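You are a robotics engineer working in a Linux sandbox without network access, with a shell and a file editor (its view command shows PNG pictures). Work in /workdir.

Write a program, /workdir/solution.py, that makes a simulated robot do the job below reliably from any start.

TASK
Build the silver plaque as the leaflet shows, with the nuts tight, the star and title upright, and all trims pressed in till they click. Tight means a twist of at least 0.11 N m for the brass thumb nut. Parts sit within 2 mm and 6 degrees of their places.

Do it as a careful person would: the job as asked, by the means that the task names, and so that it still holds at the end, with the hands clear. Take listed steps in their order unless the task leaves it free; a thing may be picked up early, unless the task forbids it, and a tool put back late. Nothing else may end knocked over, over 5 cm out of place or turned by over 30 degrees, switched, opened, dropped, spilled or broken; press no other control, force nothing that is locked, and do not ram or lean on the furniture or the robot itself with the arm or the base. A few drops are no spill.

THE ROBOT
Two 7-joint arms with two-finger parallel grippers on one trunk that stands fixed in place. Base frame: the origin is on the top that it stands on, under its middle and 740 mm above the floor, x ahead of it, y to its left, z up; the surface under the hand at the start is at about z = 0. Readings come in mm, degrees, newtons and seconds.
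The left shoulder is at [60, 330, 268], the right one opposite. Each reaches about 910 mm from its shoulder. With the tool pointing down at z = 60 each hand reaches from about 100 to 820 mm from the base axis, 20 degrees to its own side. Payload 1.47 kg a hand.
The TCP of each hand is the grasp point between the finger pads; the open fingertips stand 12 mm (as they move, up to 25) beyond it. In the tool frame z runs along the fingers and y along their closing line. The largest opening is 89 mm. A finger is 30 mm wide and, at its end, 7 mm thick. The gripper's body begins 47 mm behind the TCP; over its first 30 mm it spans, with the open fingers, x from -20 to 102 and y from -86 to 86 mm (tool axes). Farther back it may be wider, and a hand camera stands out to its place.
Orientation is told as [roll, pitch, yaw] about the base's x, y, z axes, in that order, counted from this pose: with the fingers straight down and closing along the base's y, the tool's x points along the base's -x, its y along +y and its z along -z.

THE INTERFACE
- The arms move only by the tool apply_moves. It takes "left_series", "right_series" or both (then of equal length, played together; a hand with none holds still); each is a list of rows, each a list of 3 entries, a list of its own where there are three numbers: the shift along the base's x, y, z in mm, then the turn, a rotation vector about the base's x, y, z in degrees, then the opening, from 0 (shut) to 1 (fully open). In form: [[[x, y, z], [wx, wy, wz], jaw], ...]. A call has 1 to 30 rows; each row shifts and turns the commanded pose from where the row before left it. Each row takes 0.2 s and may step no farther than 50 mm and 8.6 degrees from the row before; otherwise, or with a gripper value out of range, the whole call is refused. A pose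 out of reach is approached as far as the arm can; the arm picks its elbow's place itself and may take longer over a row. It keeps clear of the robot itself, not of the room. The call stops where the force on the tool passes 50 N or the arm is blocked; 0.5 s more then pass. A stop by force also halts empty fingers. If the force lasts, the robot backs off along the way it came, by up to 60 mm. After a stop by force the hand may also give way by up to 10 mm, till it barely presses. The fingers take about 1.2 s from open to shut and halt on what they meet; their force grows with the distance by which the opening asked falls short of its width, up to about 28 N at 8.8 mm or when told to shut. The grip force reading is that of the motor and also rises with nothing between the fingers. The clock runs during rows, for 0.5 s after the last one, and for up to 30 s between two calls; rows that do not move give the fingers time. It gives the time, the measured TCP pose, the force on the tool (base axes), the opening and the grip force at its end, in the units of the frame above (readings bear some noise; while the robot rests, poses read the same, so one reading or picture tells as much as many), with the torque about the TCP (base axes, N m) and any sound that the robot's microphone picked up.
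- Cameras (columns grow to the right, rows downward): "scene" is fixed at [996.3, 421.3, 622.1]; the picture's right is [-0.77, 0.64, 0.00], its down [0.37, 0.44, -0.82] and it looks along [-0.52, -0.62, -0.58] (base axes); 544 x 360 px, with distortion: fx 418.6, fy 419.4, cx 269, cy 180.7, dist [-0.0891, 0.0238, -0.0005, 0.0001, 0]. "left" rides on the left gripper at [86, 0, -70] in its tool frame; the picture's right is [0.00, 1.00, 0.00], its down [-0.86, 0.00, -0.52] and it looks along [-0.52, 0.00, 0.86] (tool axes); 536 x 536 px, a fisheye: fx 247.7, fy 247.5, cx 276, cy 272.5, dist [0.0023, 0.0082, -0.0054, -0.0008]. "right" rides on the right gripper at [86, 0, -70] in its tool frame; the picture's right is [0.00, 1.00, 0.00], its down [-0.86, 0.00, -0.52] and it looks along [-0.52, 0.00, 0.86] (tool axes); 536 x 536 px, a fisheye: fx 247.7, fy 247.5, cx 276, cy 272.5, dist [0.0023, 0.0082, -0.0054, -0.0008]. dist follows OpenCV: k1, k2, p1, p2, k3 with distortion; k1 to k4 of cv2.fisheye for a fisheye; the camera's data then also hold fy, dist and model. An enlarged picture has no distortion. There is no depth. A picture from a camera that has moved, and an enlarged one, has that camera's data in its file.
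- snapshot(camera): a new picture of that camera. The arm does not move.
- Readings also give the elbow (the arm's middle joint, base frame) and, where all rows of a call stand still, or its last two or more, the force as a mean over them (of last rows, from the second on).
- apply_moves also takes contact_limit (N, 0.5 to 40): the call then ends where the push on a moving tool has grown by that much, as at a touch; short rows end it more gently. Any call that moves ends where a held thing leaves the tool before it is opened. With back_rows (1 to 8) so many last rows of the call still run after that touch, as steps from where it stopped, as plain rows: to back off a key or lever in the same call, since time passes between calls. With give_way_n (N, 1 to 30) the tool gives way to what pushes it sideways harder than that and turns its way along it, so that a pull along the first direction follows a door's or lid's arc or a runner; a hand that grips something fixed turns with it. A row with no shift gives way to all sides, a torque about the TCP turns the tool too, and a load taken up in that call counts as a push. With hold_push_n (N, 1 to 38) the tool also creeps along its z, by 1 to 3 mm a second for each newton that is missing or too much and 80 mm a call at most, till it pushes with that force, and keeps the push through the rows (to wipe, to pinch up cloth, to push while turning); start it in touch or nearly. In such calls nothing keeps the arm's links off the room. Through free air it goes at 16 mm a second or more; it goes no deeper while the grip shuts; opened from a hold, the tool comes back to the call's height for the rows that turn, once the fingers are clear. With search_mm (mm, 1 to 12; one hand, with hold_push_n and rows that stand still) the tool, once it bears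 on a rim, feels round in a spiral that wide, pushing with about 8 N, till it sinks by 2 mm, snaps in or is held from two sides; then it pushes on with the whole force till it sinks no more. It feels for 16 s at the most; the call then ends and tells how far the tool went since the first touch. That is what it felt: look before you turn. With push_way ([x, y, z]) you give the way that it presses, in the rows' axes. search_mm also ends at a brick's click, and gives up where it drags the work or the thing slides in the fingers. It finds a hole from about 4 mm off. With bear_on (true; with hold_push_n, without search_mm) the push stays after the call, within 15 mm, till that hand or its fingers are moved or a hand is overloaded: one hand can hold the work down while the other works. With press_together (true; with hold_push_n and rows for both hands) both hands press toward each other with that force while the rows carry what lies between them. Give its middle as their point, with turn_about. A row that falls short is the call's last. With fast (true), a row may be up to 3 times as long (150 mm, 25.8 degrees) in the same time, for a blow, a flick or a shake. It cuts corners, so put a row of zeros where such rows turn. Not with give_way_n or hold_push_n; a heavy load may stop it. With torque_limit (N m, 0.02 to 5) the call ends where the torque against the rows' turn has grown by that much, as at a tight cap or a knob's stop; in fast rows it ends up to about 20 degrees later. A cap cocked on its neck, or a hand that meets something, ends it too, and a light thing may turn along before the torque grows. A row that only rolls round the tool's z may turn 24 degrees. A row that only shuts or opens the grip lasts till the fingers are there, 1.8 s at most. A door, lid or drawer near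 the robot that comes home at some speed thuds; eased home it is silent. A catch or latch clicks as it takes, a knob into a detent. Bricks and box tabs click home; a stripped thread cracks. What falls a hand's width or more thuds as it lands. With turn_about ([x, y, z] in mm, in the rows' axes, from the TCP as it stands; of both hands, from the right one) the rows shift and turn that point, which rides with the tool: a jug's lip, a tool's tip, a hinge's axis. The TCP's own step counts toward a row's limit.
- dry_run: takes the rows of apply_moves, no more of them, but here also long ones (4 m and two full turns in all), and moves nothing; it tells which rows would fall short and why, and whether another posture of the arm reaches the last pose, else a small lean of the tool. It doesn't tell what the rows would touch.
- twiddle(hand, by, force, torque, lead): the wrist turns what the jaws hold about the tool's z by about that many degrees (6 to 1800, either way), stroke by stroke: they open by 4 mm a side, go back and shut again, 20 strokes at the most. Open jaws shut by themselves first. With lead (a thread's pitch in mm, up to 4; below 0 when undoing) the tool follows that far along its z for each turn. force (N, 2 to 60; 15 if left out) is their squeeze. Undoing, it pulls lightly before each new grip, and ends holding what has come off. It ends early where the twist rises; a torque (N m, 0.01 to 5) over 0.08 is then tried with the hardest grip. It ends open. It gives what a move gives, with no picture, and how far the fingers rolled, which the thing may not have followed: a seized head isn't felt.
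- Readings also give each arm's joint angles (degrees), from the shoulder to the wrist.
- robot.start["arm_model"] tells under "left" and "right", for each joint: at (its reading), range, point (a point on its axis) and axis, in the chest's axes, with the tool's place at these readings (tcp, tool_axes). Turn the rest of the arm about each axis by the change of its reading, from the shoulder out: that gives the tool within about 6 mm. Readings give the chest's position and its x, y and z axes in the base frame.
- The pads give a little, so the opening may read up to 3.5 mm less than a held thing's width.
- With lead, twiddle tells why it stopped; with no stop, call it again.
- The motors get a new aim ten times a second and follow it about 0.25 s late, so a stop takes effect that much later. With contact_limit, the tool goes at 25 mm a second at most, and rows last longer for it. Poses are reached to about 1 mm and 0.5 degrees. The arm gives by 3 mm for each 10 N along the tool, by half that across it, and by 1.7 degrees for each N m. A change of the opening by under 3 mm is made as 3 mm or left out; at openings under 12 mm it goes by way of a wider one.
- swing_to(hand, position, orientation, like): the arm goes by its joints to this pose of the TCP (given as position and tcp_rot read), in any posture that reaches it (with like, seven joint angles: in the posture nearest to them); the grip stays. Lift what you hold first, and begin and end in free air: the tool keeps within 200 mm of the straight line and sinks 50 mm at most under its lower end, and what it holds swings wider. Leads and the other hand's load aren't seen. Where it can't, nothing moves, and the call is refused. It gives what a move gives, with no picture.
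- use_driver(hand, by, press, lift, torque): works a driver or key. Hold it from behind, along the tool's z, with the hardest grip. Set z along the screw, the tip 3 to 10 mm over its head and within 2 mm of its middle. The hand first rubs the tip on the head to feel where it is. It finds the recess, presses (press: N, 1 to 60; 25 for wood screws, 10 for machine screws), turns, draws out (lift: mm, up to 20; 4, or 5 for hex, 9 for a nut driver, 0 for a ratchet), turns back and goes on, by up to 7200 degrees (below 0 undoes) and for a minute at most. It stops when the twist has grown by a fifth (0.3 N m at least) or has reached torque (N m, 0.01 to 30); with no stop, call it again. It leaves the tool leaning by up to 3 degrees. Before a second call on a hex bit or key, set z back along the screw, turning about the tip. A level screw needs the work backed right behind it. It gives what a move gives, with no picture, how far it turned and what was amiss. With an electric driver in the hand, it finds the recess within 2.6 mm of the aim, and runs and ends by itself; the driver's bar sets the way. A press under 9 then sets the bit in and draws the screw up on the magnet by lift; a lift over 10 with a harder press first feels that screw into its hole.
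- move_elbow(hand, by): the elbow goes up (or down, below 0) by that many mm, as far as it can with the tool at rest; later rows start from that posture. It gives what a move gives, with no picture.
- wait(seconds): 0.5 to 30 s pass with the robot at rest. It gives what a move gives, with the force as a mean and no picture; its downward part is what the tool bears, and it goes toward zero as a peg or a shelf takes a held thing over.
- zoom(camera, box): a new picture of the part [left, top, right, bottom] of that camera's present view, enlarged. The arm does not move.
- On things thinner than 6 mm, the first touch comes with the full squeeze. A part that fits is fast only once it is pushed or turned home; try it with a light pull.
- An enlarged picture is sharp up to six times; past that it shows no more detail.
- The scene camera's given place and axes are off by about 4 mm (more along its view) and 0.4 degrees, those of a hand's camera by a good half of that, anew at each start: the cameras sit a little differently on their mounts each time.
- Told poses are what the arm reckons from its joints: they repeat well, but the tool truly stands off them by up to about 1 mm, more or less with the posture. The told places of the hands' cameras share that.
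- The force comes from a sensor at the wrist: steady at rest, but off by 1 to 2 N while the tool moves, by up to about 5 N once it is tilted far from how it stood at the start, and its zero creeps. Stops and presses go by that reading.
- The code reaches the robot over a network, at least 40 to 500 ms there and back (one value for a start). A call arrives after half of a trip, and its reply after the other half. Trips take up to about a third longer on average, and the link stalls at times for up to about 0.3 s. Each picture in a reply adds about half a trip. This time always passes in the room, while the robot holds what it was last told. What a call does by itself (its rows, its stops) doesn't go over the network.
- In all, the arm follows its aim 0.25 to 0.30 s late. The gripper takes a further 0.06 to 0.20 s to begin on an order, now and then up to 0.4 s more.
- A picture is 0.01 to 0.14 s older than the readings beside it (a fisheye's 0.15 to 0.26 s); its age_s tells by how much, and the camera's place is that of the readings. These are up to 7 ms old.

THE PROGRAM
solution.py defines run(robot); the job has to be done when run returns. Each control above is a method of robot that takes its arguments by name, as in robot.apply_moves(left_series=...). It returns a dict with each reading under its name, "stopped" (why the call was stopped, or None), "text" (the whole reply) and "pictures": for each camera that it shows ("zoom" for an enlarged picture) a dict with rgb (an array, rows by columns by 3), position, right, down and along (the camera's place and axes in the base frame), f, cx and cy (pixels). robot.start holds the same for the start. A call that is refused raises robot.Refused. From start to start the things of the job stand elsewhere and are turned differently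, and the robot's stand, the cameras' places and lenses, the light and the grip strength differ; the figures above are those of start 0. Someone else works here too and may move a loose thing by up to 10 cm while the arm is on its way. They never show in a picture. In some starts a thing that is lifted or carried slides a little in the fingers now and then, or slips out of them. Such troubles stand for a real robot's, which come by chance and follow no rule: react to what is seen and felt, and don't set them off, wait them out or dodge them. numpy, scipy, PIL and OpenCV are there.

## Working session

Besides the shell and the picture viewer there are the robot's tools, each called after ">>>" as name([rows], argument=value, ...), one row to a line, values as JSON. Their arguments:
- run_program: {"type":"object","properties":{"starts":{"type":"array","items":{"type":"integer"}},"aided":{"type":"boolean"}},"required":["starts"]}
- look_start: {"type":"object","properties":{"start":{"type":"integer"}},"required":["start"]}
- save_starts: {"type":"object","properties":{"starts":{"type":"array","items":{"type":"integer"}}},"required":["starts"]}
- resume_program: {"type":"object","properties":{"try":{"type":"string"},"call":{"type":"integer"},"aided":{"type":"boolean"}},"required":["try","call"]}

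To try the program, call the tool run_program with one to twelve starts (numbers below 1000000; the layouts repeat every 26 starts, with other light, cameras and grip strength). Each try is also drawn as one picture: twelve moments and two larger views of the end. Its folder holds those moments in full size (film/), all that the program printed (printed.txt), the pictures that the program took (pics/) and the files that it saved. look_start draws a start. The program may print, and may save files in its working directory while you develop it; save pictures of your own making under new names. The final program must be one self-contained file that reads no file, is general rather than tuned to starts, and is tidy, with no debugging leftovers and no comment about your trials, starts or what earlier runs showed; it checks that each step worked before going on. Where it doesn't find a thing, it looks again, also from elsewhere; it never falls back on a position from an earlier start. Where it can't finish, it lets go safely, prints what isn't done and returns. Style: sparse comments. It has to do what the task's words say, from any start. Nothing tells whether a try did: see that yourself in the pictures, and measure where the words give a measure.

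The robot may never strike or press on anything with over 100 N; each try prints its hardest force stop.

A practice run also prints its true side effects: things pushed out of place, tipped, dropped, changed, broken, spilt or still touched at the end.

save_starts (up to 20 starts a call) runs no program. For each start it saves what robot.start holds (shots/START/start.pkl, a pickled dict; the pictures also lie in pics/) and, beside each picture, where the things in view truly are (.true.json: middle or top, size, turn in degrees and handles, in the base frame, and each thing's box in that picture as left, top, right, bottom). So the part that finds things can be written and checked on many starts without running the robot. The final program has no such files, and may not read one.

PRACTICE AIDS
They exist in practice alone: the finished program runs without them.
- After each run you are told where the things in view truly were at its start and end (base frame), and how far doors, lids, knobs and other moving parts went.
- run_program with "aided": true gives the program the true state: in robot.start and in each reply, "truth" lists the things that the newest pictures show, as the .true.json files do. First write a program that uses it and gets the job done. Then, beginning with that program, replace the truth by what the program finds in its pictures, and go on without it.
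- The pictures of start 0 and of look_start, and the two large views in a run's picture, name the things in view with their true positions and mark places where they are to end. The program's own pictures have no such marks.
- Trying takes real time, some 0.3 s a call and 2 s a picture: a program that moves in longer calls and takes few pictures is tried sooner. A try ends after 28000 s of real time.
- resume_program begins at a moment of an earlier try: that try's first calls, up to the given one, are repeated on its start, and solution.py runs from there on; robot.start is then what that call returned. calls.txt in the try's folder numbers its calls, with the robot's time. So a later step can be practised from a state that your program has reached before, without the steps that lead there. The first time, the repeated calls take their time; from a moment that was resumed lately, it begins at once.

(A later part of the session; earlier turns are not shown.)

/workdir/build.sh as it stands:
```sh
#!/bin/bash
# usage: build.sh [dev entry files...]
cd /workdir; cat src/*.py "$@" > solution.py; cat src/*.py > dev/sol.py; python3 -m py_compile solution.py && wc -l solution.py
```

View /workdir/v/a.png

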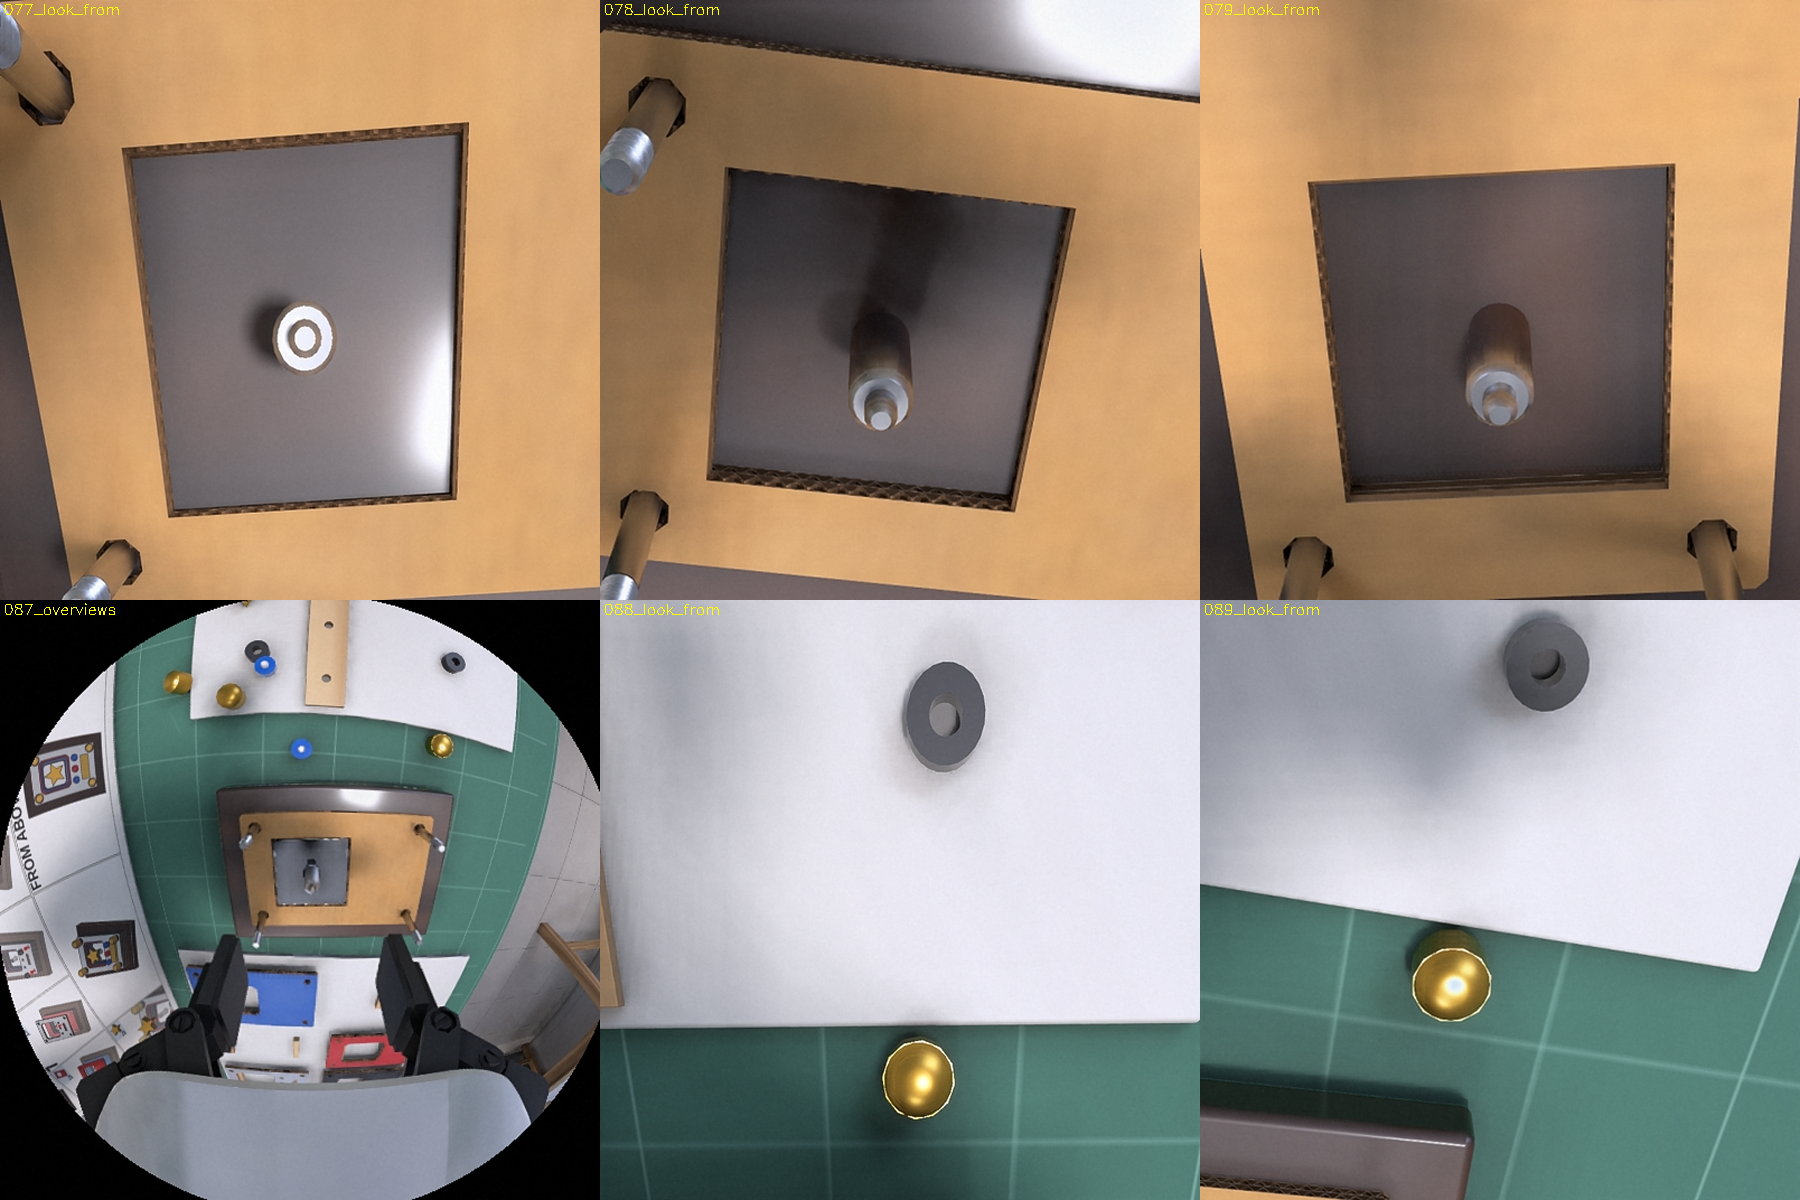

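```bash
cd /workdir && cat dev/drop2.py; cat src/e_arm.py | sed -n 1,282p
```

```text
# ---- dev only: lets small parts go on the way ----
def run(robot):
    job=Job(robot); L=job.left
    rng=np.random.default_rng(7+int(abs(robot.start['pictures']['scene']['position'][0])*10)); left=[None]; done={}
    play=L.play
    def play2(rows,aim=None,**o):
        if left[0] is not None and L.load and not o and L.aim[2,3]>60 or left[0] is not None and L.load and not o and len(rows)>4:
            moving=[k for k,r in enumerate(rows) if norm(np.array(r[0]))>3 or norm(np.array(r[1]))>3]
            if len(moving)>left[0]:
                k=moving[left[0]]+1; left[0]=None; g=L.load; L.load=None; L.opening=g.width+5
                play(rows[:k]+[[r[0],r[1],L.opening/89] for r in rows[k:k+2]]+[L.row()]*3)
                log('   DROP',g.kind.name,'at',L.at[:3,3],'in plaque',carry(inverse(job.bench.plaque),L.at[:3,3])); raise Trouble('dropped on purpose')
            left[0]-=len(moving)
        return play(rows,aim,**o)
    L.play=play2
    bring=job.bring
    def bring2(arm,grip,seat,*a):
        key=tuple(seat[:3,3].round())
        if arm is L and grip.kind in KINDS and done.get(key,0)<(2 if grip.kind.period else 1):
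            done[key]=done.get(key,0)+1; left[0]=int(rng.integers(1,12)) if rng.random()<0.8 else None
        try: return bring(arm,grip,seat,*a)
        finally: left[0]=None
    job.bring=bring2
    failed=set()
    try:
        for s in job.steps():
            if s[0] in failed or (s[0]=='nut' and 'collar' in failed): _S[0]+=1; continue
            if not job.persist(*s):
                print('FAILED',s[0]); failed.add(s[0])
                if s[0] not in [k.name for k in KINDS]: break
        job.bench.see_plaque(L); L.look(carry(job.bench.plaque,around(oblong(134,90,46))))
    except Exception: log(_tb.format_exc()); raise
    finally: log(f'==== end after call {_C[0]} real {_time.time()-_T0:.0f}')


class Trouble(Exception):
    """A step did not work."""


SAFE_HEIGHT = 112.0
GIVE = np.array([0.12, 0.12, 0.3])  # mm by which the arm gives for each newton


def finger_boxes(gap):
    """The spans of the pads, their backing and the knuckles, in the tool's frame."""
    tip, half = tip_reach(gap), gap / 2
    return [spans for side in (-1, 1) for spans in (
        ((-15, 15), (side * half, side * (half + 6.5)), (tip - 40, tip)),
        ((-9, 9), (side * half, side * (half + 12.5)), (tip - 45, tip - 8)),
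        ((-15, 15), (side * min(half, 12), side * (1.45 * half + 30)), (-60, tip - 42)))]


BODY = ((-25, 28), (-62, 62), (-130, -45))
WRIST = (0, 0, -247)


def yaw_of_tool(at):
    return yaw_of(at[:3, :3] @ FINGERS_DOWN)


def upright(at, height):
    return pose((*at[:2, 3], height), tool_axes(yaw_of_tool(at)))


def leans(at):
    return bool(at[2, 2] > -0.95)


def cramped(joints):
    """By how many degrees the upper arm is too near to the leaflet's top edge, or wound up too far."""
    inward, down, twist = joints[:3]
    return max(10 - inward, down - inward - 18, abs(down) - 52, abs(twist) - 75)


class Arm:
    """One arm; aim is the pose that it has been told to hold."""

    def __init__(self, rig, side):
        self.rig, self.side = rig, side
        self.mount, self.model = Mount(), rig.reading["arm_model"][side]
        first = View(rig.reading["pictures"][side], self.mount)
        self.lens, self.mount.white = first.lens, white_of(first.rgb)
        self.sign = 1 if side == "left" else -1
        self.shoulder = np.array([60.0, 330.0 * self.sign, 268.0])
        self.opening, self.aim, self.load = self.gap, self.at, None

    def read(self, name):
        return self.rig.reading[f"{self.side}_{name}"]

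    @property
    def at(self):
        axes = Rotation.from_euler("xyz", self.read("tcp_rot"), degrees=True).as_matrix()
        return pose(self.read("position"), axes @ FINGERS_DOWN)

    @property
    def gap(self):
        return self.read("finger_gap")

    @property
    def joints(self):
        return np.array(self.read("joint angles"), float)

    @property
    def force(self):
        return np.array(self.read("ft_force"), float)

    def middle(self, place):
        """The yaw at which the wrist is near the middle of its range, over that place."""
        return 155 * self.sign + bearing(place[:2] - self.shoulder[:2])

    def beyond(self, goal):
        """How far goal lies outside the reach of a nearly straight arm."""
        wrist = carry(goal, WRIST) - self.shoulder
        return norm(wrist[:2]) - 76 - np.sqrt(max(640 ** 2 - wrist[2] ** 2, 0))

    def strain(self, goal):
        return abs(wrap(yaw_of_tool(goal) - self.middle(goal[:3, 3]))) + 360 * (self.beyond(goal) > 0)

    def rates(self, joints):
        """How the tool shifts, in metres, and turns with each joint."""
        moved, axes = np.eye(4), []
        for angle, at, point, axis in zip(joints, self.model["at"], self.model["point"], self.model["axis"]):
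            axes.append((carry(moved, point), moved[:3, :3] @ axis))
            moved = moved @ pose(point, turn(np.multiply(axis, angle - at))) @ inverse(pose(point))
        tcp = carry(moved, self.model["tcp"])
        return np.array([np.r_[np.cross(axis, tcp - point) / 1000, axis] for point, axis in axes]).T

    def cramp(self, joints, rows):
        """How cramped the arm gets on these rows, along which its joints turn as little as they can."""
        worst = cramped(joints)
        for shift, by, _ in rows:
            joints = joints + np.linalg.pinv(self.rates(joints)) @ np.r_[np.degrees(shift) / 1000, by]
            worst = max(worst, cramped(joints))
        return worst

    def swivel(self, goals):
        """Swings the elbow round, with the tool at rest, if the arm would get cramped on its way through the goals."""
        rows = self.rows(goals)
        options = [(self.cramp(self.joints, rows), [])]
        for side in (1, -1) * int(options[0][0] > 0):
            way = [self.joints]
            for count in range(1, 7):
                idle = np.linalg.svd(self.rates(way[-1]))[2][-1]
                way.append(way[-1] + 22 * side * np.sign(idle[0] - idle[2]) * idle)
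                options.append((max(self.cramp(way[-1], rows), -12) + count, way[1:]))
        orientation = Rotation.from_matrix(self.aim[:3, :3] @ FINGERS_DOWN).as_euler("xyz", degrees=True)
        for like in min(options, key=lambda option: option[0])[1]:
            if self.rig.call("swing_to", hand=self.side, position=self.aim[:3, 3].tolist(),
                             orientation=orientation.tolist(), like=like.tolist())["stopped"]:
                self.aim = self.at
                break

    def rows(self, goals, step=48.0, pause=0):
        """Rows from the aim through the goals, which keep the wrist in its range."""
        rows, last = [], self.aim
        near = self.middle(last[:3, 3]) + self.sign * self.joints[6]
        for goal in goals:
            yaws = [around + wrap(yaw_of_tool(a) - around)
                    for a, around in ((last, near), (goal, self.middle(goal[:3, 3])))]
            leans = [turn(-UP * yaw) @ a[:3, :3] for yaw, a in zip(yaws, (last, goal))]
            lean, shift = turn_of(leans[1] @ leans[0].T), goal[:3, 3] - last[:3, 3]
            rolls = norm(shift) + norm(lean) + abs(last[2, 2] + 1) < 1e-6
            swing = np.hypot(yaws[1] - yaws[0], norm(lean)) / (23.0 if rolls else 8.2)
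            count = int(np.ceil(max(norm(shift) / step, swing, 1e-6)))
            axes = [turn(UP * np.interp(k, (0, 1), yaws)) @ turn(lean * k) @ leans[0]
                    for k in np.linspace(0, 1, count + 1)]
            rows += [self.row(shift / count, turn_of(b @ a.T)) for a, b in zip(axes, axes[1:])] + [self.row()] * pause
            last, near = goal, yaws[1]
        return rows

    def row(self, shift=(0, 0, 0), by=(0, 0, 0), opening=None):
        return [[round(float(v), 4) for v in shift], [round(float(v), 4) for v in by],
                float(np.clip((self.opening if opening is None else opening) / 89, 0, 1))]

    def play(self, rows, aim=None, **options):
        """Runs the rows, which end at aim if that is known, and tells why they stopped, if they did."""
        for first in range(0, len(rows), 30):
            stopped = self.rig.call("apply_moves", **{f"{self.side}_series": rows[first:first + 30]},
                                    **options)["stopped"]
            if stopped:
                break
        self.aim = self.at if stopped or aim is None else aim
        if self.load and self.gap < self.load.least - 4:
            raise Trouble(f"the {self.load.kind.name} has slipped out")
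        return stopped

    def off(self, goal, point=(0, 0, 0)):
        """The shift of a point of the tool, and the turn, that are still missing to goal."""
        at = self.at
        return carry(goal, point) - carry(at, point), turn_of(goal[:3, :3] @ at[:3, :3].T)

    def go(self, *goals, step=48.0):
        for _ in range(3):
            stopped = self.play(self.rows(goals, step, 1), goals[-1])
            shift, angle = self.off(goals[-1])
            if stopped or (norm(shift) < 2.5 and norm(angle) < 1.5):
                break
            self.aim, goals = self.at, goals[-1:]
        if stopped or norm(shift) > 4 or norm(angle) > 3:
            raise Trouble(f"the {self.side} hand did not get to {goals[-1][:3, 3].round()}")
        self.aim = nudged(goals[-1], -0.3 * np.r_[shift, angle])

    def travel(self, goal, opening=None, then=()):
        """Goes up, across with the fingers down, and down to goal, with the elbow set for the poses that come then."""
        start = self.aim
        heights = [max(a[2, 3], SAFE_HEIGHT) for a in (start, goal)]
        top = shifted(goal, UP * (heights[1] - goal[2, 3]))
        up = [shifted(start, UP * (heights[0] - start[2, 3]))] * int(start[2, 3] < SAFE_HEIGHT - 3)
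        if abs(self.joints[2]) > 90:
            # Only an arm that is drawn in can unwind.
            up.append(pose(self.shoulder + (330, 0, -30), tool_axes(155 * self.sign)))
        across = [upright(start, heights[0])] * leans(start) + [upright(goal, heights[1]) if leans(goal) else top]
        down = [top] * leans(goal) + [goal] * int(goal[2, 3] < heights[1])
        if opening is not None:
            self.opening = opening
        if self.cramp(self.joints, self.rows([*up, *across, *down, *then])) <= 0:
            self.go(*up, *across, *down)
        else:
            for stage, ahead in ((up, []), (across, across), (down, [*down, *then])):
                if ahead:
                    self.swivel(ahead)
                if stage:
                    self.go(*stage)
        if opening is not None and abs(self.gap - opening) > 2.5:
            self.grip(opening)

    def settle(self, goal, within, point=(0, 0, 25)):
        """Takes out what the arm is still off goal; it ignores steps of a millimetre, so it comes anew."""
        for _ in range(3):
            shift, angle = self.off(goal, point)
            if norm(shift[:2]) < within and abs(shift[2]) < 0.4 + within and norm(angle) < 0.1 + within:
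                break
            shift -= np.cross(np.radians(angle), goal[:3, :3] @ point)
            away = np.cross(UP, heading(bearing(goal[:3, 3] - self.shoulder))) + 3 * UP
            self.play([self.row(0.65 * shift + away, 0.65 * angle + UP), self.row(-away, -UP), self.row()])
        self.aim = goal

    def feel(self, down, limit=2.0, step=1.2, way=-UP):
        """Moves slowly down by so much, and tells whether something was met on the way."""
        goal = shifted(self.aim, way * down)
        return bool(self.play(self.rows([goal], step), goal, contact_limit=limit))

    def rise(self, by=14.0):
        if self.feel(-by, 7.0, 3.5):
            raise Trouble(f"the {self.side} hand is caught")

    def grip(self, opening):
        self.opening = opening
        self.play([self.row()], self.aim)

    def ease(self, rest):
        """Gives way until the force on the tool is back at rest."""
        for _ in range(4):
            if norm(self.force - rest) < 2.5:
                break
            self.play([self.row(GIVE * (self.force - rest)), self.row()])
        self.aim = self.at

    def search(self, width):
        """Feels round under a light push until the held part sinks in."""
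        rest = self.force
        self.play([self.row()] * 3, hold_push_n=8, search_mm=width)
        self.ease(rest)

    def press(self, force, done=lambda: False):
        """Pushes down harder and harder, giving way to the sides, until done() or up to that force."""
        rest = self.force
        for _ in range(8):
            load = self.force - rest
            if done() or (load[2] > force - 2 and norm(load[:2]) < force / 5):
                break
            step = GIVE * (*load[:2], -min(10.0, force - load[2]))
            if self.play([self.row(step / 2)] * 2 + [self.row()], contact_limit=22):
                break
        self.ease(rest)

    def look(self, points=None):
        """A picture of the hand's camera, enlarged round the points if any are given."""
        if points is None:
            picture = self.rig.picture("snapshot", camera=self.side)[self.side]
        else:
            frame = zoom_box(self.lens, carry(inverse(self.at @ CAMERA @ self.mount.fix), points))
            picture = self.rig.picture("zoom", camera=self.side, box=frame)["zoom"]
        view = View(picture, self.mount)
        view.tool = view.told @ inverse(CAMERA)
        view.hide([carry(view.tool, box(*spans)) for spans in [BODY] + finger_boxes(self.gap)])
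        return view

    def look_from(self, goal, points=None, opening=None):
        """Looks from goal, or from as near to it as the arm reaches."""
        inward = heading(bearing(self.shoulder - goal[:3, 3]))
        self.travel(shifted(goal, inward * max(self.beyond(goal) + 12, 0)), opening)
        return self.look(points)


class Rig:
    def __init__(self, robot):
        self.robot, self.reading, self.clicks = robot, dict(robot.start), 0
        self.left, self.right = Arm(self, "left"), Arm(self, "right")

    def ask(self, name, **arguments):
        try:
            reply = getattr(self.robot, name)(**arguments)
        except self.robot.Refused as refusal:
            raise Trouble(f"{name} was refused: {refusal}") from refusal
        self.clicks += sum(line.startswith("heard") and ("snap" in line or "click" in line)
                           for line in reply["text"].splitlines())
        return reply

    def call(self, name, **arguments):
        self.reading = self.ask(name, **arguments)
        return self.reading

    def picture(self, name, **arguments):
        return self.ask(name, **arguments)["pictures"]
```

```bash
cd /workdir && sed -i 's/default_rng(7+/default_rng(19+/' dev/drop2.py && ./build.sh dev/trace.py dev/drop2.py && python3 dev/mock.py 9 | tail -5; df -h /workdir | tail -1; du -sh runs
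```

```text
2280 solution.py
layout 9 robot s 937 calls 455 cpu 119 swings 16 {('r', 'park'): (9, [60, -22, -84]), ('l', 'bring'): (3, [100, 11, -78])}
/dev/vda        252G   15G   67G  18% /
13G	runs
```

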